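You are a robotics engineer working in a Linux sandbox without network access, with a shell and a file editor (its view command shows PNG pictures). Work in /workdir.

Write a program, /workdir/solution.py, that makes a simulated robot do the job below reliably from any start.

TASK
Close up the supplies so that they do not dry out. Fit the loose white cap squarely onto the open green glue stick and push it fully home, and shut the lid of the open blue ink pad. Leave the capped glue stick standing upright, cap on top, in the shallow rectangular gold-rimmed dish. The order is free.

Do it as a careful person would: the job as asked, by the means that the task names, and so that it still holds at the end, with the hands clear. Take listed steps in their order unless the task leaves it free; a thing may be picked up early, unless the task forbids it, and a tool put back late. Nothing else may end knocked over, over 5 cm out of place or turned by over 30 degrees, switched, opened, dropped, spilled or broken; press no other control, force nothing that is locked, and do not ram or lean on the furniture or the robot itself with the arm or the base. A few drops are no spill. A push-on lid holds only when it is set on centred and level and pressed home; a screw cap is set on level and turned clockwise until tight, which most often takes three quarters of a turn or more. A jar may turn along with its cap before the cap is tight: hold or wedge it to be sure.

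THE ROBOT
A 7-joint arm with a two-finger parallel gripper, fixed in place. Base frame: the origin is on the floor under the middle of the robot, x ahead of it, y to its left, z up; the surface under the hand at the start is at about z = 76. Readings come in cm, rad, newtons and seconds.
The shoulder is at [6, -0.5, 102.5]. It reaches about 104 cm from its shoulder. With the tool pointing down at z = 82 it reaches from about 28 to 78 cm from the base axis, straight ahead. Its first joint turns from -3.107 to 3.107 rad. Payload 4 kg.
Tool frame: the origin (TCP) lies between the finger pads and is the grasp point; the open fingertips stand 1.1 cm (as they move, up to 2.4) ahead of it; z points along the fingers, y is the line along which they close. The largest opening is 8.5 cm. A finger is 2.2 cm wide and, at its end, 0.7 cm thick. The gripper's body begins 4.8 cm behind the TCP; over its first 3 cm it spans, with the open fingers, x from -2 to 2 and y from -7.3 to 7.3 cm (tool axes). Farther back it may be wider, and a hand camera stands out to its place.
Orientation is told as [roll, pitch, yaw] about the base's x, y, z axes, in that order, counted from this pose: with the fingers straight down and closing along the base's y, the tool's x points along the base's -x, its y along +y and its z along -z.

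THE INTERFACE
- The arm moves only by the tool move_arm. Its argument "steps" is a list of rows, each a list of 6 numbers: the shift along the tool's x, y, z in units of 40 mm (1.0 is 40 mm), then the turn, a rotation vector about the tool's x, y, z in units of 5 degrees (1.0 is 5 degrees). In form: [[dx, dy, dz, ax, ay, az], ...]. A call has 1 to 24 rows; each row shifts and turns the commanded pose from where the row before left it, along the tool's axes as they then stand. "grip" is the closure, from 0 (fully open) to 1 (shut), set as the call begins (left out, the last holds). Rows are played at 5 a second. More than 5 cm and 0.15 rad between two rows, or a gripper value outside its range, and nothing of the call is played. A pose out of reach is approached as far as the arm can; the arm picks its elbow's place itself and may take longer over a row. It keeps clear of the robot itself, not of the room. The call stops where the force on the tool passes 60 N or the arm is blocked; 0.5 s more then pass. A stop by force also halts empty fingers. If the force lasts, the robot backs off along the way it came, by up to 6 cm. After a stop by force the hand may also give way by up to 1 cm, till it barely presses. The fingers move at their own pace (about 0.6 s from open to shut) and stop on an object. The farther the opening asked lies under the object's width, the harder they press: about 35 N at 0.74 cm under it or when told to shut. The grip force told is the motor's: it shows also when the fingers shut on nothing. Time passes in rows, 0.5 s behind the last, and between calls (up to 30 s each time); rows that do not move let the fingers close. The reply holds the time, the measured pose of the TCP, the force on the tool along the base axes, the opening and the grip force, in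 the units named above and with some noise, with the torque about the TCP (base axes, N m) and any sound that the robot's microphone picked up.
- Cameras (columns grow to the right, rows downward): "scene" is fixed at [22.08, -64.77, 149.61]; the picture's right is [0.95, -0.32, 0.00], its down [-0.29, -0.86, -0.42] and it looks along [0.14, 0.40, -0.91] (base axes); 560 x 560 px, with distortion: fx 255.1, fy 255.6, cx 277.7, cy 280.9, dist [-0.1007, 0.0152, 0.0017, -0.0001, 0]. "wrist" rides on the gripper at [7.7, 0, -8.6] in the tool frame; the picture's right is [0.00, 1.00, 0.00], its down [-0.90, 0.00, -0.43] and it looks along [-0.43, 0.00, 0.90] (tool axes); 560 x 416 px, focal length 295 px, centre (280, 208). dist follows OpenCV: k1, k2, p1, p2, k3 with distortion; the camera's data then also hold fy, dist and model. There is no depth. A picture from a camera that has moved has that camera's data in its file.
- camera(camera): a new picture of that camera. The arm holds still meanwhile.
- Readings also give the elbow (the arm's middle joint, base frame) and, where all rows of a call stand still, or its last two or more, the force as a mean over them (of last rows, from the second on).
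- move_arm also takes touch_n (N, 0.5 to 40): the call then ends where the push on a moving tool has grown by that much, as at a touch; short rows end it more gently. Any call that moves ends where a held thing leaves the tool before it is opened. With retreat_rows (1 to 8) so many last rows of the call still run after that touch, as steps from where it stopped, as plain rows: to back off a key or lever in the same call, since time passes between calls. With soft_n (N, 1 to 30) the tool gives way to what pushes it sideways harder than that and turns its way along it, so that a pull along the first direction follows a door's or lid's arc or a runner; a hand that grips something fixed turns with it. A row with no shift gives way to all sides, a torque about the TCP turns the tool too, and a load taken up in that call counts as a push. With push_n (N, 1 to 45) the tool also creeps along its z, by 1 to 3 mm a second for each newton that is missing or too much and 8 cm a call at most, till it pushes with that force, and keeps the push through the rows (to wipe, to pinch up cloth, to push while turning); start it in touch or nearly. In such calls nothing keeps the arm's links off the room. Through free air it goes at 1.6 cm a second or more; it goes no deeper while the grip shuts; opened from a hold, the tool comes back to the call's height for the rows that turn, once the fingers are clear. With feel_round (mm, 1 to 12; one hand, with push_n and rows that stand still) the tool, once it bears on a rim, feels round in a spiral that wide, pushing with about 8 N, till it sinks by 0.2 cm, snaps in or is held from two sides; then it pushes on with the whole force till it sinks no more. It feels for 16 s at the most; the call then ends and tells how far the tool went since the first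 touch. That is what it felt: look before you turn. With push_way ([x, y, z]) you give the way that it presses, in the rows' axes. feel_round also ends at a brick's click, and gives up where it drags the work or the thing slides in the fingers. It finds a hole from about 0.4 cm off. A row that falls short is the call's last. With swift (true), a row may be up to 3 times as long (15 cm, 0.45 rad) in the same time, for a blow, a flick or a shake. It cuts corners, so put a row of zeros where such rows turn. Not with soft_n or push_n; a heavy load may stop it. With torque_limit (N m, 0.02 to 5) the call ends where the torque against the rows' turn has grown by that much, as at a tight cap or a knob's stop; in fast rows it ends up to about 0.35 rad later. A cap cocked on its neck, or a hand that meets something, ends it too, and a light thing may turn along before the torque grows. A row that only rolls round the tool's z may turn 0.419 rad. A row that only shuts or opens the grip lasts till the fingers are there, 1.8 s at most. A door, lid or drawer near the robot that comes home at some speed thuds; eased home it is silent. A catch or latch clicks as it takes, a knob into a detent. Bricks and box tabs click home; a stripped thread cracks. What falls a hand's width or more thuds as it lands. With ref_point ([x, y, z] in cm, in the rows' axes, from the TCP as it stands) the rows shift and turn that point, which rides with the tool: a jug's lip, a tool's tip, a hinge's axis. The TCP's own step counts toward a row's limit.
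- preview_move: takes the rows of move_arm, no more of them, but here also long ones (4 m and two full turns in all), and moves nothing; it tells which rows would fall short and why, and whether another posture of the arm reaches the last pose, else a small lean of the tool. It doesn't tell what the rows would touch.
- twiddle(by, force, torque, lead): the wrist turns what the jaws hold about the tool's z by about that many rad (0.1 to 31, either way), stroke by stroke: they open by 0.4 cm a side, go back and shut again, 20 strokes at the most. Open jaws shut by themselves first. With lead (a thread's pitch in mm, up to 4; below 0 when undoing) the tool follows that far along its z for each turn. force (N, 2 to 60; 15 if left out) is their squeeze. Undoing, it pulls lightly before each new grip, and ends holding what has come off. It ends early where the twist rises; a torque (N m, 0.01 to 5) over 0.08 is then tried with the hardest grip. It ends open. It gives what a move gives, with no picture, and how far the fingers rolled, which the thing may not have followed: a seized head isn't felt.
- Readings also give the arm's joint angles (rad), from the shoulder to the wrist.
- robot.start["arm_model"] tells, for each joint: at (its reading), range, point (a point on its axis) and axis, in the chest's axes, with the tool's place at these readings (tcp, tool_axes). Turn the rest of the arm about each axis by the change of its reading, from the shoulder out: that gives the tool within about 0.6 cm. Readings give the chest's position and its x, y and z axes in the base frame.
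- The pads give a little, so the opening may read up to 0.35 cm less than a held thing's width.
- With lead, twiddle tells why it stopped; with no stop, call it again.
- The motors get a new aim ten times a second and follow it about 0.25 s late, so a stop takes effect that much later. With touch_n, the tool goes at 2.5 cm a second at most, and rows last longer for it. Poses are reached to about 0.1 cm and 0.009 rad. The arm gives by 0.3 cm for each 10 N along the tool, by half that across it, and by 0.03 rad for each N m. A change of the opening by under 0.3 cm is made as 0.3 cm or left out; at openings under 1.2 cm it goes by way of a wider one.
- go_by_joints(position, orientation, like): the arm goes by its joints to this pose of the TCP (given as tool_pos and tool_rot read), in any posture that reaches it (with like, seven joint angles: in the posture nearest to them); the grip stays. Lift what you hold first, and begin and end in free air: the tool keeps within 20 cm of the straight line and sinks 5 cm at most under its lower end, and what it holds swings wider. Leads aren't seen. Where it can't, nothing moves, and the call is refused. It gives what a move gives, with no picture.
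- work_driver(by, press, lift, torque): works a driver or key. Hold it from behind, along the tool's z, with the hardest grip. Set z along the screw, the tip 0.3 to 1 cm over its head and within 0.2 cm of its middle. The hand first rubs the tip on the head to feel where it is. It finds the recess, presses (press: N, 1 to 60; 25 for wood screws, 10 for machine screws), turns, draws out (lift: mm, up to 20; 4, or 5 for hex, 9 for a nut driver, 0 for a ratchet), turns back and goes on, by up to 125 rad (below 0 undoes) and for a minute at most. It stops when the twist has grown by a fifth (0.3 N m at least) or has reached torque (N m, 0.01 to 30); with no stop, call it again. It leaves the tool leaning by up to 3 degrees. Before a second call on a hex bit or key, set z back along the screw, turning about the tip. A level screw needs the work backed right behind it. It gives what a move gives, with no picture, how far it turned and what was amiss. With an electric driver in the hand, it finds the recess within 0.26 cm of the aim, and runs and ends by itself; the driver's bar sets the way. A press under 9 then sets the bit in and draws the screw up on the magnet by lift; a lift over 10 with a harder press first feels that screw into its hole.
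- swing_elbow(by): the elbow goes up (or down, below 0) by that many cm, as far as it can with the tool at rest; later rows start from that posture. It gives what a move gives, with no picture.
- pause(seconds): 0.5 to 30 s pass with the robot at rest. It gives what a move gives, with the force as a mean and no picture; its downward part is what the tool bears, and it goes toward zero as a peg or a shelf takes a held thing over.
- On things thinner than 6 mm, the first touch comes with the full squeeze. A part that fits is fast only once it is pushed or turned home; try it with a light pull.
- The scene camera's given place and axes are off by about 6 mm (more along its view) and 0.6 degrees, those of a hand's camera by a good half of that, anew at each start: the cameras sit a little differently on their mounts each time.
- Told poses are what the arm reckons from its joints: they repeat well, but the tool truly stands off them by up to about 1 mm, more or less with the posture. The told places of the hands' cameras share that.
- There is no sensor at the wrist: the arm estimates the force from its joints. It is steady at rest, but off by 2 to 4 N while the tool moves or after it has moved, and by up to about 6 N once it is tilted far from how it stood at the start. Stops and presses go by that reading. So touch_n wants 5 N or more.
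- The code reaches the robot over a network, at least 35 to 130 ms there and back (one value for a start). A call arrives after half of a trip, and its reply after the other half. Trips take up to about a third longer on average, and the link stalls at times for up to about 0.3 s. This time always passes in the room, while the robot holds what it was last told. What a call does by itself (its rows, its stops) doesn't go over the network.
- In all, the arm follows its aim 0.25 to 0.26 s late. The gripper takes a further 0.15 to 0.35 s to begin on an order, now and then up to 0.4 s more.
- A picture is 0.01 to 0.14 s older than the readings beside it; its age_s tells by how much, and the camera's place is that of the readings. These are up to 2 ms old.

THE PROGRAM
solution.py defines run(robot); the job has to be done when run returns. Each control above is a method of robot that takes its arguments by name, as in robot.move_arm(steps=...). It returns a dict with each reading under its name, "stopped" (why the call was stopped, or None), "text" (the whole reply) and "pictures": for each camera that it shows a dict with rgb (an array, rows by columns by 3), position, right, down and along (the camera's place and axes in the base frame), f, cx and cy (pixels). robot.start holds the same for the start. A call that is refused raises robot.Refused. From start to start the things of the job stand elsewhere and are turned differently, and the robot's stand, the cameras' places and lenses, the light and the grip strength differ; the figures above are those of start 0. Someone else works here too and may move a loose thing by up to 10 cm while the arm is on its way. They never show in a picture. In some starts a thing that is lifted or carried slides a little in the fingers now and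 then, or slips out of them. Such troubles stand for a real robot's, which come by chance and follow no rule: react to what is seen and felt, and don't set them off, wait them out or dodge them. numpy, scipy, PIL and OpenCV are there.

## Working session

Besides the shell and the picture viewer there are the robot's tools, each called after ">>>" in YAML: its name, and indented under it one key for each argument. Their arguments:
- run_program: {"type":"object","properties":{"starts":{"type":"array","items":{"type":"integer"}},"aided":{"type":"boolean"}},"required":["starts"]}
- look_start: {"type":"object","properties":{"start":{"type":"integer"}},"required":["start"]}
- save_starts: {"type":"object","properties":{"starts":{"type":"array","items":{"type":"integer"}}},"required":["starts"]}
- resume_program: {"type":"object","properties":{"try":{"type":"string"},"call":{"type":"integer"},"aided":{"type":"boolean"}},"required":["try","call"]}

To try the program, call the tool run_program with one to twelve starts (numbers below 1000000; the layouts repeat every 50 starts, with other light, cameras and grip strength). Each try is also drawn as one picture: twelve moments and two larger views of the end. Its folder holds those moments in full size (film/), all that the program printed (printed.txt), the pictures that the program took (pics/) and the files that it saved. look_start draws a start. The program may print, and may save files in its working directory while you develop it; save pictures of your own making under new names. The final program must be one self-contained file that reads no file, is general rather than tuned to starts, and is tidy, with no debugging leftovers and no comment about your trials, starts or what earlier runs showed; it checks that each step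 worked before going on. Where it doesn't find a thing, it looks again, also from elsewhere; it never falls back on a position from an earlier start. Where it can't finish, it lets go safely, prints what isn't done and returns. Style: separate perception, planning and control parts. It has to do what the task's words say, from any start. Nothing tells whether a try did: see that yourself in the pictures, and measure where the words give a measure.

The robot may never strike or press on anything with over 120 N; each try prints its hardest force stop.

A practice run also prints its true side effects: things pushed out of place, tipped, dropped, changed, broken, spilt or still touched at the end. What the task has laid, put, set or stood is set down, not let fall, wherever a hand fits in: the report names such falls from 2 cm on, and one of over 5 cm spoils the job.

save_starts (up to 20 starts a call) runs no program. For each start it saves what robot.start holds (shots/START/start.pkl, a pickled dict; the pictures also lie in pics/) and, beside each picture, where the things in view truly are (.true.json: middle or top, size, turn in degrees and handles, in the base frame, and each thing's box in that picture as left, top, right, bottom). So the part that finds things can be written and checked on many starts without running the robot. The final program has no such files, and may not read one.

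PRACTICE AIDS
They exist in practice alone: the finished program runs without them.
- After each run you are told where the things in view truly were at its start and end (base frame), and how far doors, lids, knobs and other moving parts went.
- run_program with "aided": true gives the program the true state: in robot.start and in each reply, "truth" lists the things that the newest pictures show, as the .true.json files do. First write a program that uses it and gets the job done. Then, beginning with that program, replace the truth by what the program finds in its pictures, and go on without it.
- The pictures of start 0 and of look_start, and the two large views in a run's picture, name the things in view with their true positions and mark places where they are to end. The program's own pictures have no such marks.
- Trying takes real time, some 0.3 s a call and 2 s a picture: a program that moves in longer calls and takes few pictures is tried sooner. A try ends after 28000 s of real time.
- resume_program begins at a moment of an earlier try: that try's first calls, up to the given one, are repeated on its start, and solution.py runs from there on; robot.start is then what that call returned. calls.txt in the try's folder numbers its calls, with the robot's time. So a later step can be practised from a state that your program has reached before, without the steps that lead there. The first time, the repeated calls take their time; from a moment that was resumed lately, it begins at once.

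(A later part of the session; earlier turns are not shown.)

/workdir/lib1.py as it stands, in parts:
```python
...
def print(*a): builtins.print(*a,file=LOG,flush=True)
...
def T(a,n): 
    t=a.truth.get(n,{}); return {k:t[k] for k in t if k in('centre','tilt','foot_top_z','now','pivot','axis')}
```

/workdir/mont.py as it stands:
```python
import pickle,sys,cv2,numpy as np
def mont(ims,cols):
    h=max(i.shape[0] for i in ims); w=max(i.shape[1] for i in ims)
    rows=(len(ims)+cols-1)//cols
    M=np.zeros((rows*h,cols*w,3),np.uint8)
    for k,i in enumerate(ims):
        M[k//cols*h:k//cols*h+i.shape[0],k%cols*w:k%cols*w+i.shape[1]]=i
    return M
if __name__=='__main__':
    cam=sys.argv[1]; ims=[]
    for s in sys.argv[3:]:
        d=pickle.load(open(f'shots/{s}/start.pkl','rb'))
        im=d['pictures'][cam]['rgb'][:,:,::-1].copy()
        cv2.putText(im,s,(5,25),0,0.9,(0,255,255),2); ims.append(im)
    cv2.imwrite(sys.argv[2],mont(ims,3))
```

>>> run_program:
  starts: [6,7,8,9,15,21,25,40,41,79]
  aided: true

```text
start 6: the program ran to its end; ended at 83 s after 80 calls; force stops 0; side effects: none; picture: runs/011_start6/film.png
truly, at the start (base frame, cm): glue stick middle [55.7, -20.9, 80.1], turned 154.0 degrees; blue ink pad lid middle [64.6, -41.5, 80.5], turned to 110.1 degrees (shut 0.0, open 150.0); gold-rimmed dish middle [35.2, -85.9, 77.1], turned 135.0 degrees; white chipboard tag middle [26.9, -35.4, 76.1], turned 126.0 degrees; memories stamp middle [19.1, -44.5, 77.5], turned 130.0 degrees; brown chipboard tag middle [33.9, -42.4, 76.1], turned 142.0 degrees; hello stamp middle [26.2, -51.6, 77.5], turned 139.0 degrees; crepe glue eraser middle [12.7, -33.9, 76.5], turned 147.0 degrees; red marker cap middle [44.2,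 -47.0, 76.8], turned 121.0 degrees; red ink pad lid middle [6.5, -48.7, 77.6], turned to -0.0 degrees (shut 0.0, open 150.0); red marker middle [48.8, -44.4, 76.8], turned 121.0 degrees; pencil middle [33.9, -59.4, 76.4], turned -137.0 degrees; red ink pad middle [6.4, -48.8, 76.7], turned 135.0 degrees; glue stick cap middle [55.9, -30.4, 77.3], turned 135.0 degrees; gold button middle [46.8, -59.0, 76.8], turned -106.0 degrees; clear charm box middle [50.0, -59.1, 77.6], turned 123.0 degrees
truly, at the end (base frame, cm): glue stick middle [33.9, -87.3, 80.8], turned 106.0 degrees; blue ink pad lid middle [68.7, -37.4, 77.6], turned to -0.0 degrees (shut 0.0, open 150.0); gold-rimmed dish middle [35.2, -85.9, 77.1], turned 135.0 degrees; blue ink pad middle [68.7, -37.5, 76.7], turned 135.0 degrees; red marker middle [48.8, -44.4, 76.8], turned 121.0 degrees; red marker cap middle [44.2, -47.0, 76.8], turned 121.0 degrees; gold button middle [51.8, -55.8, 76.8], turned 169.0 degrees; gold button middle [52.0, -57.0, 77.1], turned -72.0 degrees; gold button middle [52.7, -57.7, 77.4], turned -38.0 degrees; gold button middle [53.1, -57.4, 76.8], turned 152.0 degrees; gold button middle [53.2, -58.7, 77.1], turned -89.0 degrees; gold button middle [51.1, -57.6, 76.8], turned -157.0 degrees; gold button middle [54.2, -59.2, 76.8], turned 135.0 degrees; gold button middle [52.2, -59.3, 76.8], turned -174.0 degrees; clear charm box middle [50.0, -59.1, 77.6], turned 123.0 degrees; gold button middle [51.1, -59.9, 77.1], turned -55.0 degrees
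truly, parts that move: blue ink pad lid turns from 0 (shut) to 150 (open) degrees: 110.1 at the start, -0 to 110.1 on the way, -0 at the end; red ink pad lid turns from 0 (shut) to 150 (open) degrees: -0 at the start, -0 to -0 on the way, -0 at the end; width stop slides from 0 (shut) to 90 (open) mm: 0 at the start, 0 to 0 on the way, 0 at the end; trimmer rail turns from 0 (shut) to 100 (open) degrees: -0 at the start, -0 to -0 on the way, -0 at the end; swing-out ruler turns from 0 (shut) to 90 (open) degrees: 0 at the start, 0 to 0 on the way, 0 at the end

start 7: the program ran to its end; ended at 85 s after 79 calls; force stops 0; side effects: none; picture: runs/011_start7/film.png
truly, at the start (base frame, cm): glue stick middle [40.3, 6.4, 80.1], turned 109.0 degrees; blue ink pad lid middle [75.0, 16.3, 80.5], turned to 110.1 degrees (shut 0.0, open 150.0); gold-rimmed dish middle [85.7, -35.9, 77.1], turned 180.0 degrees; glue stick cap middle [61.0, 18.0, 77.3], turned 180.0 degrees
truly, at the end (base frame, cm): blue ink pad lid middle [75.1, 22.2, 77.6], turned to -0.0 degrees (shut 0.0, open 150.0); gold-rimmed dish middle [85.7, -35.9, 77.1], turned 180.0 degrees; blue ink pad middle [75.1, 22.0, 76.7], turned 180.0 degrees; red marker middle [65.9, 3.1, 76.8], turned 166.0 degrees; red marker cap middle [64.5, -2.0, 76.8], turned 166.0 degrees; gold button middle [76.1, -2.8, 76.8], turned -146.0 degrees; gold button middle [77.1, -3.5, 77.1], turned -27.0 degrees; gold button middle [78.1, -3.6, 77.4], turned 7.0 degrees; gold button middle [78.2, -3.1, 76.8], turned -163.0 degrees; gold button middle [79.1, -3.9, 77.1], turned -44.0 degrees; gold button middle [76.9, -4.7, 76.8], turned -112.0 degrees; gold button middle [80.2, -3.6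, 76.8], turned 180.0 degrees; gold button middle [78.9, -5.1, 76.8], turned -129.0 degrees; clear charm box middle [77.2, -6.5, 77.6], turned 168.0 degrees; gold button middle [78.5, -6.3, 77.1], turned -10.0 degrees; gold button middle [77.3, -6.7, 76.8], turned -78.0 degrees
truly, parts that move: blue ink pad lid turns from 0 (shut) to 150 (open) degrees: 110.1 at the start, -0 to 110.1 on the way, -0 at the end; red ink pad lid turns from 0 (shut) to 150 (open) degrees: -0 at the start, -0 to -0 on the way, -0 at the end; width stop slides from 0 (shut) to 90 (open) mm: 0 at the start, 0 to 0 on the way, 0 at the end; trimmer rail turns from 0 (shut) to 100 (open) degrees: -0 at the start, -0 to -0 on the way, -0 at the end; swing-out ruler turns from 0 (shut) to 90 (open) degrees: 0 at the start, 0 to 0 on the way, 0 at the end

start 8: the program ran to its end; ended at 84 s after 79 calls; force stops 0; side effects: none; picture: runs/011_start8/film.png
truly, at the start (base frame, cm): glue stick middle [53.1, 9.7, 80.1], turned 112.0 degrees; blue ink pad lid middle [75.0, 16.3, 80.5], turned to 110.1 degrees (shut 0.0, open 150.0); gold-rimmed dish middle [85.7, -35.9, 77.1], turned 180.0 degrees; glue stick cap middle [61.0, 18.0, 77.3], turned 180.0 degrees; white chipboard tag middle [44.0, -6.0, 76.1], turned 171.0 degrees
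truly, at the end (base frame, cm): blue ink pad lid middle [75.2, 22.1, 77.6], turned to -0.0 degrees (shut 0.0, open 150.0); gold-rimmed dish middle [85.7, -35.9, 77.1], turned 180.0 degrees; blue ink pad middle [75.2, 22.0, 76.7], turned 180.0 degrees; red marker middle [65.9, 3.1, 76.8], turned 166.0 degrees; red marker cap middle [64.5, -2.0, 76.8], turned 166.0 degrees; gold button middle [76.1, -2.8, 76.8], turned -146.0 degrees; gold button middle [77.1, -3.5, 77.1], turned -27.0 degrees; gold button middle [78.1, -3.6, 77.4], turned 7.0 degrees; gold button middle [78.2, -3.1, 76.8], turned -163.0 degrees; gold button middle [79.1, -3.9, 77.1], turned -44.0 degrees; gold button middle [76.9, -4.7, 76.8], turned -112.0 degrees; gold button middle [80.2, -3.6, 76.8], turned 180.0 degrees; gold button middle [78.9, -5.1, 76.8], turned -129.0 degrees; clear charm box middle [77.2, -6.5, 77.6], turned 168.0 degrees; gold button middle [78.5, -6.3, 77.1], turned -10.0 degrees; gold button middle [77.3, -6.7, 76.8], turned -78.0 degrees
truly, parts that move: blue ink pad lid turns from 0 (shut) to 150 (open) degrees: 110.1 at the start, -0 to 110.1 on the way, -0 at the end; red ink pad lid turns from 0 (shut) to 150 (open) degrees: -0 at the start, -0 to -0 on the way, -0 at the end; spray cleaner trigger turns from 0 (shut) to 20 (open) degrees: -0 at the start, -0 to -0 on the way, -0 at the end; width stop slides from 0 (shut) to 90 (open) mm: 0 at the start, 0 to 0 on the way, 0 at the end; trimmer rail turns from 0 (shut) to 100 (open) degrees: -0 at the start, -0 to -0 on the way, -0 at the end; swing-out ruler turns from 0 (shut) to 90 (open) degrees: 0 at the start, 0 to 0 on the way, 0 at the end

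start 9: the program ran to its end; ended at 87 s after 81 calls; force stops 0; side effects: none; picture: runs/011_start9/film.png
truly, at the start (base frame, cm): glue stick middle [50.0, 35.4, 80.1], turned -122.0 degrees; blue ink pad lid middle [75.0, 16.3, 80.5], turned to 110.1 degrees (shut 0.0, open 150.0); gold-rimmed dish middle [85.7, -35.9, 77.1], turned 180.0 degrees; glue stick cap middle [61.0, 18.0, 77.3], turned 180.0 degrees; white chipboard tag middle [44.0, -6.0, 76.1], turned 171.0 degrees; brown chipboard tag middle [54.0, -6.0, 76.1], turned -173.0 degrees; red marker middle [65.9, 3.1, 76.8], turned 166.0 degrees; red marker cap middle [64.5, -2.0, 76.8], turned 166.0 degrees; crepe glue eraser middle [33.0, -15.0, 76.5], turned -168.0 degrees; memories stamp middle [45.0, -18.0, 77.5], turned 175.0 degrees; blue ink pad middle [75.0, 22.0, 76.7], turned 180.0 degrees; hello stamp middle [55.0, -18.0, 77.5], turned -176.0 degrees
truly, at the end (base frame, cm): blue ink pad lid middle [75.1, 22.1, 77.6], turned to -0.0 degrees (shut 0.0, open 150.0); blue ink pad middle [75.1, 22.0, 76.7], turned 180.0 degrees; red marker middle [65.9, 3.1, 76.8], turned 166.0 degrees; red marker cap middle [64.5, -2.0, 76.8], turned 166.0 degrees; gold button middle [76.1, -2.8, 76.8], turned -146.0 degrees; gold button middle [77.1, -3.5, 77.1], turned -27.0 degrees; gold button middle [78.1, -3.6, 77.4], turned 7.0 degrees; gold button middle [78.2, -3.1, 76.8], turned -163.0 degrees; gold button middle [79.1, -3.9, 77.1], turned -44.0 degrees; gold button middle [76.9, -4.7, 76.8], turned -112.0 degrees; gold button middle [80.2, -3.6, 76.8], turned 180.0 degrees; gold button middle [78.9, -5.1, 76.8], turned -129.0 degrees; clear charm box middle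 [77.2, -6.5, 77.6], turned 168.0 degrees; gold button middle [78.5, -6.3, 77.1], turned -10.0 degrees; gold button middle [77.3, -6.7, 76.8], turned -78.0 degrees; gold button middle [79.3, -7.1, 76.8], turned -95.0 degrees
truly, parts that move: blue ink pad lid turns from 0 (shut) to 150 (open) degrees: 110.1 at the start, -0 to 110.1 on the way, -0 at the end; red ink pad lid turns from 0 (shut) to 150 (open) degrees: -0 at the start, -0 to -0 on the way, -0 at the end; width stop slides from 0 (shut) to 90 (open) mm: 0 at the start, 0 to 0 on the way, 0 at the end; trimmer rail turns from 0 (shut) to 100 (open) degrees: -0 at the start, -0 to -0 on the way, -0 at the end

start 15: the program ran to its end; ended at 88 s after 80 calls; force stops 0; side effects: none; picture: runs/011_start15/film.png
truly, at the start (base frame, cm): glue stick middle [47.4, -15.1, 80.1], turned 101.0 degrees; blue ink pad lid middle [64.6, -41.5, 80.5], turned to 110.1 degrees (shut 0.0, open 150.0); gold-rimmed dish middle [32.8, -88.5, 77.1], turned -40.0 degrees; crepe glue eraser middle [12.7, -33.9, 76.5], turned 147.0 degrees; memories stamp middle [19.1, -44.5, 77.5], turned 130.0 degrees; white chipboard tag middle [26.9, -35.4, 76.1], turned 126.0 degrees; red ink pad lid middle [6.5, -48.7, 77.6], turned to -0.0 degrees (shut 0.0, open 150.0); red ink pad middle [6.4, -48.8, 76.7], turned 135.0 degrees; hello stamp middle [26.2, -51.6, 77.5], turned 139.0 degrees; brown chipboard tag middle [33.9, -42.4, 76.1], turned 142.0 degrees
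truly, at the end (base frame, cm): glue stick middle [34.2, -87.0, 80.8], turned 48.0 degrees; blue ink pad lid middle [68.8, -37.4, 77.6], turned to -0.0 degrees (shut 0.0, open 150.0); gold-rimmed dish middle [32.8, -88.5, 77.1], turned -40.0 degrees; blue ink pad middle [68.7, -37.5, 76.7], turned 135.0 degrees; red marker middle [48.8, -44.4, 76.8], turned 121.0 degrees; gold button middle [51.8, -55.8, 76.8], turned 169.0 degrees; gold button middle [52.0, -57.0, 77.1], turned -72.0 degrees; gold button middle [52.7, -57.7, 77.4], turned -38.0 degrees; gold button middle [53.1, -57.4, 76.8], turned 152.0 degrees; gold button middle [53.2, -58.7, 77.1], turned -89.0 degrees; gold button middle [51.1, -57.6, 76.8], turned -157.0 degrees; gold button middle [54.2, -59.2, 76.8], turned 135.0 degrees; gold button middle [52.2, -59.3, 76.8], turned -174.0 degrees; clear charm box middle [50.0, -59.1, 77.6], turned 123.0 degrees; gold button middle [51.1, -59.9, 77.1], turned -55.0 degrees; gold button middle [50.0, -59.4, 76.8], turned -123.0 degrees
truly, parts that move: blue ink pad lid turns from 0 (shut) to 150 (open) degrees: 110.1 at the start, -0 to 110.1 on the way, -0 at the end; red ink pad lid turns from 0 (shut) to 150 (open) degrees: -0 at the start, -0 to -0 on the way, -0 at the end; width stop slides from 0 (shut) to 90 (open) mm: 0 at the start, 0 to 0 on the way, 0 at the end; trimmer rail turns from 0 (shut) to 100 (open) degrees: -0 at the start, -0 to -0 on the way, -0 at the end

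start 21: the program ran to its end; ended at 83 s after 81 calls; force stops 0; side effects: none; picture: runs/011_start21/film.png
truly, at the start (base frame, cm): glue stick middle [59.0, -44.7, 80.1], turned -39.0 degrees; blue ink pad lid middle [64.6, -48.6, 80.5], turned to 110.1 degrees (shut 0.0, open 150.0); gold-rimmed dish middle [35.2, -93.0, 77.1], turned 135.0 degrees; glue stick cap middle [55.9, -37.5, 77.3], turned 135.0 degrees
truly, at the end (base frame, cm): glue stick middle [33.7, -94.3, 80.8], turned -69.0 degrees; blue ink pad lid middle [68.8, -44.5, 77.6], turned to -0.0 degrees (shut 0.0, open 150.0); gold-rimmed dish middle [35.2, -93.0, 77.1], turned 135.0 degrees; blue ink pad middle [68.7, -44.6, 76.7], turned 135.0 degrees; red marker middle [48.8, -51.4, 76.8], turned 121.0 degrees; red marker cap middle [44.2, -54.1, 76.8], turned 121.0 degrees; gold button middle [51.8, -62.9, 76.8], turned 169.0 degrees; gold button middle [52.0, -64.0, 77.1], turned -72.0 degrees; gold button middle [52.7, -64.8, 77.4], turned -38.0 degrees; gold button middle [53.1, -64.5, 76.8], turned 152.0 degrees; gold button middle [53.2, -65.7, 77.1], turned -89.0 degrees; gold button middle [51.1, -64.7, 76.8], turned -157.0 degrees; gold button middle [54.2, -66.2, 76.8], turned 135.0 degrees; gold button middle [52.2, -66.4, 76.8], turned -174.0 degrees; clear charm box middle [50.0, -66.2, 77.6], turned 123.0 degrees; gold button middle [51.1, -67.0, 77.1], turned -55.0 degrees
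truly, parts that move: blue ink pad lid turns from 0 (shut) to 150 (open) degrees: 110.1 at the start, -0 to 110.1 on the way, -0 at the end; red ink pad lid turns from 0 (shut) to 150 (open) degrees: -0 at the start, -0 to -0 on the way, -0 at the end; width stop slides from 0 (shut) to 90 (open) mm: 0 at the start, 0 to 0 on the way, 0 at the end; trimmer rail turns from 0 (shut) to 100 (open) degrees: -0 at the start, -0 to -0 on the way, -0 at the end

start 25: the program ran to its end; ended at 84 s after 80 calls; force stops 0; side effects: none; picture: runs/011_start25/film.png
truly, at the start (base frame, cm): glue stick middle [55.1, 17.4, 80.1], turned -120.0 degrees; blue ink pad lid middle [75.0, 16.3, 80.5], turned to 110.1 degrees (shut 0.0, open 150.0); gold-rimmed dish middle [85.1, -40.5, 77.1], turned 178.0 degrees; memories stamp middle [45.0, -18.0, 77.5], turned 175.0 degrees; white chipboard tag middle [44.0, -6.0, 76.1], turned 171.0 degrees; hello stamp middle [55.0, -18.0, 77.5], turned -176.0 degrees; crepe glue eraser middle [33.0, -15.0, 76.5], turned -168.0 degrees; brown chipboard tag middle [54.0, -6.0, 76.1], turned -173.0 degrees; red ink pad lid middle [39.0, -29.9, 77.6], turned to -0.0 degrees (shut 0.0, open 150.0); red ink pad middle [39.0, -30.0, 76.7], turned 180.0 degrees; red marker cap middle [64.5, -2.0, 76.8], turned 166.0 degrees; pencil middle [66.0, -18.0, 76.4], turned -92.0 degrees; red marker middle [65.9, 3.1, 76.8], turned 166.0 degrees; gold button middle [74.8, -8.7, 76.8], turned -61.0 degrees
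truly, at the end (base frame, cm): glue stick middle [84.8, -42.4, 80.8], turned -171.0 degrees; blue ink pad lid middle [75.1, 22.1, 77.6], turned to -0.0 degrees (shut 0.0, open 150.0); gold-rimmed dish middle [85.1, -40.5, 77.1], turned 178.0 degrees; blue ink pad middle [75.1, 22.0, 76.7], turned 180.0 degrees; red marker middle [65.9, 3.1, 76.8], turned 166.0 degrees; red marker cap middle [64.5, -2.0, 76.8], turned 166.0 degrees; gold button middle [76.1, -2.8, 76.8], turned -146.0 degrees; gold button middle [77.1, -3.5, 77.1], turned -27.0 degrees; gold button middle [78.1, -3.6, 77.4], turned 7.0 degrees; gold button middle [78.2, -3.1, 76.8], turned -163.0 degrees; gold button middle [79.1, -3.9, 77.1], turned -44.0 degrees; gold button middle [76.9, -4.7, 76.8], turned -112.0 degrees; gold button middle [80.2, -3.6, 76.8], turned 180.0 degrees; gold button middle [78.9, -5.1, 76.8], turned -129.0 degrees; clear charm box middle [77.2, -6.5, 77.6], turned 168.0 degrees; gold button middle [78.5, -6.3, 77.1], turned -10.0 degrees
truly, parts that move: blue ink pad lid turns from 0 (shut) to 150 (open) degrees: 110.1 at the start, -0 to 110.1 on the way, -0 at the end; red ink pad lid turns from 0 (shut) to 150 (open) degrees: -0 at the start, -0 to -0 on the way, -0 at the end; width stop slides from 0 (shut) to 90 (open) mm: 0 at the start, 0 to 0 on the way, 0 at the end; trimmer rail turns from 0 (shut) to 100 (open) degrees: -0 at the start, -0 to -0 on the way, -0 at the end

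start 40: the program ran to its end; ended at 81 s after 79 calls; force stops 0; side effects: none; picture: runs/011_start40/film.png
truly, at the start (base frame, cm): glue stick middle [28.5, -26.1, 80.1], turned -118.0 degrees; blue ink pad lid middle [64.6, -41.5, 80.5], turned to 110.1 degrees (shut 0.0, open 150.0); gold-rimmed dish middle [35.2, -85.9, 77.1], turned 135.0 degrees; white chipboard tag middle [26.9, -35.4, 76.1], turned 126.0 degrees; brown chipboard tag middle [33.9, -42.4, 76.1], turned 142.0 degrees; memories stamp middle [19.1, -44.5, 77.5], turned 130.0 degrees; red marker cap middle [44.2, -47.0, 76.8], turned 121.0 degrees; hello stamp middle [26.2, -51.6, 77.5], turned 139.0 degrees; red marker middle [48.8, -44.4, 76.8], turned 121.0 degrees; crepe glue eraser middle [12.7, -33.9, 76.5], turned 147.0 degrees; glue stick cap middle [55.9, -30.4, 77.3], turned 135.0 degrees; pencil middle [33.9, -59.4, 76.4], turned -137.0 degrees; gold button middle [51.8, -55.8, 76.8], turned 169.0 degrees; gold button middle [46.8, -59.0, 76.8], turned -106.0 degrees; red ink pad lid middle [6.5, -48.7, 77.6], turned to -0.0 degrees (shut 0.0, open 150.0); gold button middle [52.0, -57.0, 77.1], turned -72.0 degrees
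truly, at the end (base frame, cm): glue stick middle [33.9, -87.1, 80.8], turned -140.0 degrees; blue ink pad lid middle [68.8, -37.4, 77.6], turned to -0.0 degrees (shut 0.0, open 150.0); gold-rimmed dish middle [35.2, -85.9, 77.1], turned 135.0 degrees; blue ink pad middle [68.7, -37.5, 76.7], turned 135.0 degrees; red marker middle [48.8, -44.4, 76.8], turned 121.0 degrees; red marker cap middle [44.2, -47.0, 76.8], turned 121.0 degrees; gold button middle [51.8, -55.8, 76.8], turned 169.0 degrees; gold button middle [52.0, -57.0, 77.1], turned -72.0 degrees; gold button middle [52.7, -57.7, 77.4], turned -38.0 degrees; gold button middle [53.1, -57.4, 76.8], turned 152.0 degrees; gold button middle [53.2, -58.7, 77.1], turned -89.0 degrees; gold button middle [51.1, -57.6, 76.8], turned -157.0 degrees; gold button middle [54.2, -59.2, 76.8], turned 135.0 degrees; gold button middle [52.2, -59.3, 76.8], turned -174.0 degrees; clear charm box middle [50.0, -59.1, 77.6], turned 123.0 degrees; gold button middle [51.1, -59.9, 77.1], turned -55.0 degrees
truly, parts that move: blue ink pad lid turns from 0 (shut) to 150 (open) degrees: 110.1 at the start, -0 to 110.1 on the way, -0 at the end; red ink pad lid turns from 0 (shut) to 150 (open) degrees: -0 at the start, -0 to -0 on the way, -0 at the end; width stop slides from 0 (shut) to 90 (open) mm: 0 at the start, 0 to 0 on the way, 0 at the end; trimmer rail turns from 0 (shut) to 100 (open) degrees: -0 at the start, -0 to -0 on the way, -0 at the end

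start 41: the program ran to its end; ended at 85 s after 83 calls; force stops 0; side effects: none; picture: runs/011_start41/film.png
truly, at the start (base frame, cm): glue stick middle [72.3, -29.2, 80.1], turned -67.0 degrees; blue ink pad lid middle [64.6, -41.5, 80.5], turned to 110.1 degrees (shut 0.0, open 150.0); gold-rimmed dish middle [35.2, -85.9, 77.1], turned 135.0 degrees; glue stick cap middle [55.9, -30.4, 77.3], turned 135.0 degrees; white chipboard tag middle [26.9, -35.4, 76.1], turned 126.0 degrees; brown chipboard tag middle [33.9, -42.4, 76.1], turned 142.0 degrees; red marker middle [48.8, -44.4, 76.8], turned 121.0 degrees; red marker cap middle [44.2, -47.0, 76.8], turned 121.0 degrees; memories stamp middle [19.1, -44.5, 77.5], turned 130.0 degrees; crepe glue eraser middle [12.7, -33.9, 76.5], turned 147.0 degrees
truly, at the end (base frame, cm): glue stick middle [33.9, -87.3, 80.8], turned -111.0 degrees; blue ink pad lid middle [68.7, -37.4, 77.6], turned to -0.0 degrees (shut 0.0, open 150.0); gold-rimmed dish middle [35.2, -85.9, 77.1], turned 135.0 degrees; blue ink pad middle [68.7, -37.5, 76.7], turned 135.0 degrees; red marker middle [48.8, -44.4, 76.8], turned 121.0 degrees; gold button middle [51.8, -55.8, 76.8], turned 169.0 degrees; gold button middle [52.0, -57.0, 77.1], turned -72.0 degrees; gold button middle [52.7, -57.7, 77.4], turned -38.0 degrees; gold button middle [53.1, -57.4, 76.8], turned 152.0 degrees; gold button middle [53.2, -58.7, 77.1], turned -89.0 degrees; gold button middle [51.1, -57.6, 76.8], turned -157.0 degrees; gold button middle [54.2, -59.2, 76.8], turned 135.0 degrees; gold button middle [52.2, -59.3, 76.8], turned -174.0 degrees; clear charm box middle [50.0, -59.1, 77.6], turned 123.0 degrees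; gold button middle [51.1, -59.9, 77.1], turned -55.0 degrees; gold button middle [50.0, -59.4, 76.8], turned -123.0 degrees
truly, parts that move: blue ink pad lid turns from 0 (shut) to 150 (open) degrees: 110.1 at the start, -0 to 110.1 on the way, -0 at the end; red ink pad lid turns from 0 (shut) to 150 (open) degrees: -0 at the start, -0 to -0 on the way, -0 at the end; width stop slides from 0 (shut) to 90 (open) mm: 0 at the start, 0 to 0 on the way, 0 at the end; trimmer rail turns from 0 (shut) to 100 (open) degrees: -0 at the start, -0 to -0 on the way, -0 at the end; swing-out ruler turns from 0 (shut) to 90 (open) degrees: 0 at the start, 0 to 0 on the way, 0 at the end

start 79: the program ran to its end; ended at 88 s after 80 calls; force stops 0; side effects: none; picture: runs/011_start79/film.png
truly, at the start (base frame, cm): glue stick middle [49.6, -13.9, 80.1], turned -10.0 degrees; blue ink pad lid middle [64.6, -41.5, 80.5], turned to 110.1 degrees (shut 0.0, open 150.0); gold-rimmed dish middle [35.2, -85.9, 77.1], turned 135.0 degrees
truly, at the end (base frame, cm): glue stick middle [33.8, -87.3, 80.8], turned -62.0 degrees; blue ink pad lid middle [68.8, -37.4, 77.6], turned to -0.0 degrees (shut 0.0, open 150.0); gold-rimmed dish middle [35.2, -85.9, 77.1], turned 135.0 degrees; blue ink pad middle [68.7, -37.5, 76.7], turned 135.0 degrees; red marker middle [48.8, -44.4, 76.8], turned 121.0 degrees; red marker cap middle [44.2, -47.0, 76.8], turned 121.0 degrees; gold button middle [51.8, -55.8, 76.8], turned 169.0 degrees; gold button middle [52.0, -57.0, 77.1], turned -72.0 degrees; gold button middle [52.7, -57.7, 77.4], turned -38.0 degrees; gold button middle [53.1, -57.4, 76.8], turned 152.0 degrees; gold button middle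 [53.2, -58.7, 77.1], turned -89.0 degrees; gold button middle [51.1, -57.6, 76.8], turned -157.0 degrees; gold button middle [54.2, -59.2, 76.8], turned 135.0 degrees; gold button middle [52.2, -59.3, 76.8], turned -174.0 degrees; clear charm box middle [50.0, -59.1, 77.6], turned 123.0 degrees; gold button middle [51.1, -59.9, 77.1], turned -55.0 degrees
truly, parts that move: blue ink pad lid turns from 0 (shut) to 150 (open) degrees: 110.1 at the start, -0 to 110.1 on the way, -0 at the end; red ink pad lid turns from 0 (shut) to 150 (open) degrees: -0 at the start, -0 to -0 on the way, -0 at the end; width stop slides from 0 (shut) to 90 (open) mm: 0 at the start, 0 to 0 on the way, 0 at the end; trimmer rail turns from 0 (shut) to 100 (open) degrees: -0 at the start, -0 to -0 on the way, -0 at the end
```

```bash
cd /workdir; cat > ana0.py <<'E'
import pickle,glob,numpy as np
from scipy.spatial.transform import Rotation as Rot
np.set_printoptions(suppress=True,linewidth=200,precision=2)
for f in sorted(glob.glob('runs/01[01]_*/log.pkl')):
    L=pickle.load(open(f,'rb')); out=[]; prev={}; 
    for tag,p,l,t in L:
        R=Rot.from_euler('xyz',l['tool_rot']).as_matrix()@np.diag([-1.,1,-1])
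        held=l['finger_force']>5 and l['width']>1.9
        for n in ('glue stick','glue stick cap','blue ink pad lid','gold-rimmed dish'):
            if n not in t: continue
            c=np.array(t[n].get('pivot',t[n]['centre'])); loc=R.T@(c-l['tool_pos'])
            if n in prev:
                c0,l0,h0=prev[n]
                if np.linalg.norm(c-c0)>0.35 and np.linalg.norm(loc-l0)>0.25: out.append(f'{tag}:{n[-5:]} d{c-c0} loc{loc-l0} tilt{t[n].get("tilt")}')
            prev[n]=(c,loc,held)
    print(f[5:-8],max(l['finger_force'] for _,_,l,_ in L),out)
E
python3 ana0.py | cut -c1-400
```

```text
010_start1 18.7 ['released:stick d[ 0.   0.  -1.6] loc[-0.01  0.05  6.19] tilt0', 'released:k cap d[ 0.   0.  -1.5] loc[0.   0.05 6.09] tilt0', 'stick up:stick d[0.1 0.  9.1] loc[-0.72  0.06  0.61] tilt1', 'stick up:k cap d[0.  0.  9.1] loc[-0.77  0.01  0.54] tilt1']
010_start11 42.1 ['released:stick d[ 0.   0.1 -1.5] loc[ 0.03 -0.04  6.18] tilt0', 'released:k cap d[ 0.   0.1 -1.4] loc[ 0.03 -0.04  6.08] tilt0']
010_start2 39.7 ['released:stick d[ 0.   0.1 -1.5] loc[-0.01 -0.12  6.15] tilt0', 'released:k cap d[ 0.   0.1 -1.4] loc[-0.01 -0.11  6.05] tilt0']
010_start29 19.6 ['over stick:k cap d[-22.9  12.6  -9.7] loc[-15.4    7.9    9.63] tilt89']
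010_start4 27.4 ['released:stick d[ 0.1  0.  -1.5] loc[ 0.06 -0.01  6.08] tilt0', 'released:k cap d[ 0.   0.  -1.4] loc[-0.02 -0.05  5.98] tilt0']
010_start5 21.6 ['released:stick d[-0.1 -0.1 -1.5] loc[-0.13  0.05  6.04] tilt0', 'released:k cap d[-0.1 -0.1 -1.5] loc[-0.12  0.04  6.04] tilt0']
011_start15 25.8 ['released:stick d[ 0.   0.1 -1.6] loc[-0.18 -0.05  6.24] tilt0', 'released:k cap d[ 0.   0.1 -1.5] loc[-0.15 -0.07  6.14] tilt0']
011_start21 41.3 ['released:stick d[ 0.  -0.1 -1.5] loc[-0.06  0.1   6.12] tilt0', 'released:k cap d[ 0.1 -0.1 -1.5] loc[0.03 0.04 6.12] tilt0', 'carry:stick d[ -7.  -18.1  -1. ] loc[-0.21  0.07 -0.29] tilt3', 'let go:stick d[-0.2  0.3 -0.1] loc[-0.17  0.04 -0.19] tilt0', 'let go:k cap d[-0.3  0.5 -0.1] loc[-0.3   0.08 -0.38] tilt0']
011_start25 25.9 ['released:stick d[ 0.   0.1 -1.5] loc[-0.01 -0.02  6.13] tilt0', 'released:k cap d[ 0.   0.1 -1.4] loc[-0.01 -0.02  6.03] tilt0']
011_start40 26.2 ['released:stick d[ 0.   0.  -1.6] loc[-0.06  0.03  6.05] tilt0', 'released:k cap d[ 0.   0.  -1.6] loc[-0.04  0.02  6.05] tilt0']
011_start41 30.2 ['released:stick d[ 0.2 -0.1 -1.6] loc[0.3  0.02 3.13] tilt0', 'released:k cap d[ 0.3 -0.1 -1.5] loc[ 0.41 -0.03  3.03] tilt0']
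011_start6 21.0 ['released:stick d[ 0.2  0.  -1.6] loc[ 0.12 -0.1   6.1 ] tilt0', 'released:k cap d[ 0.2  0.  -1.5] loc[ 0.13 -0.1   6.  ] tilt0']
011_start7 28.3 ['released:stick d[ 0.   0.  -1.5] loc[-0.02  0.1   6.03] tilt0', 'released:k cap d[ 0.   0.  -1.5] loc[-0.    0.1   6.03] tilt0']
011_start79 22.1 ['released:stick d[ 0.  -0.1 -1.6] loc[-0.09  0.06  6.15] tilt0', 'released:k cap d[-0.1  0.  -1.5] loc[-0.21 -0.    6.05] tilt0']
011_start8 40.9 ['released:stick d[ 0.   0.  -1.5] loc[0.02 0.06 6.16] tilt0', 'released:k cap d[ 0.   0.1 -1.4] loc[ 0.05 -0.04  6.06] tilt0', 'stick up:stick d[0.1 0.  8.6] loc[-1.05  0.03  0.92] tilt6', 'stick up:k cap d[-0.3 -0.1  8.6] loc[-1.29  0.05  0.58] tilt6', 'let go:stick d[ 0.5 -0.2 -0.1] loc[ 0.23 -0.03  0.49] tilt0', 'let go:k cap d[ 1.1 -0.5 -0.1] loc[ 0.62 -0.    1.04] tilt0']
011_start9 21.7 ['released:stick d[-0.1 -0.1 -1.7] loc[-0.08 -0.05  6.08] tilt0', 'released:k cap d[-0.1 -0.1 -1.6] loc[-0.08 -0.05  5.98] tilt0']
```

```bash
cd /workdir; cat > show.py <<'E'
import pickle,sys,cv2
from mont import mont
ims=[]
for a in sys.argv[3:]:
    r,tag=a.split(':'); L=pickle.load(open(f'runs/{r}/log.pkl','rb'))
    e=[x for x in L if x[0]==tag.replace('_',' ')][0]; im=e[1]['rgb'][:,:,::-1].copy(); cv2.putText(im,r[4:]+' '+tag,(5,20),0,0.6,(0,255,255),2); ims.append(im)
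cv2.imwrite(sys.argv[1],mont(ims,int(sys.argv[2])))
E
python3 show.py v/a.png 3 011_start8:survey 011_start8:survey_dish 011_start8:dish_close 011_start8:stick_held 011_start8:stick_up 011_start8:above_dish 011_start15:dish_close 011_start15:back 011_start21:survey_near
```

```text
(no output)
```

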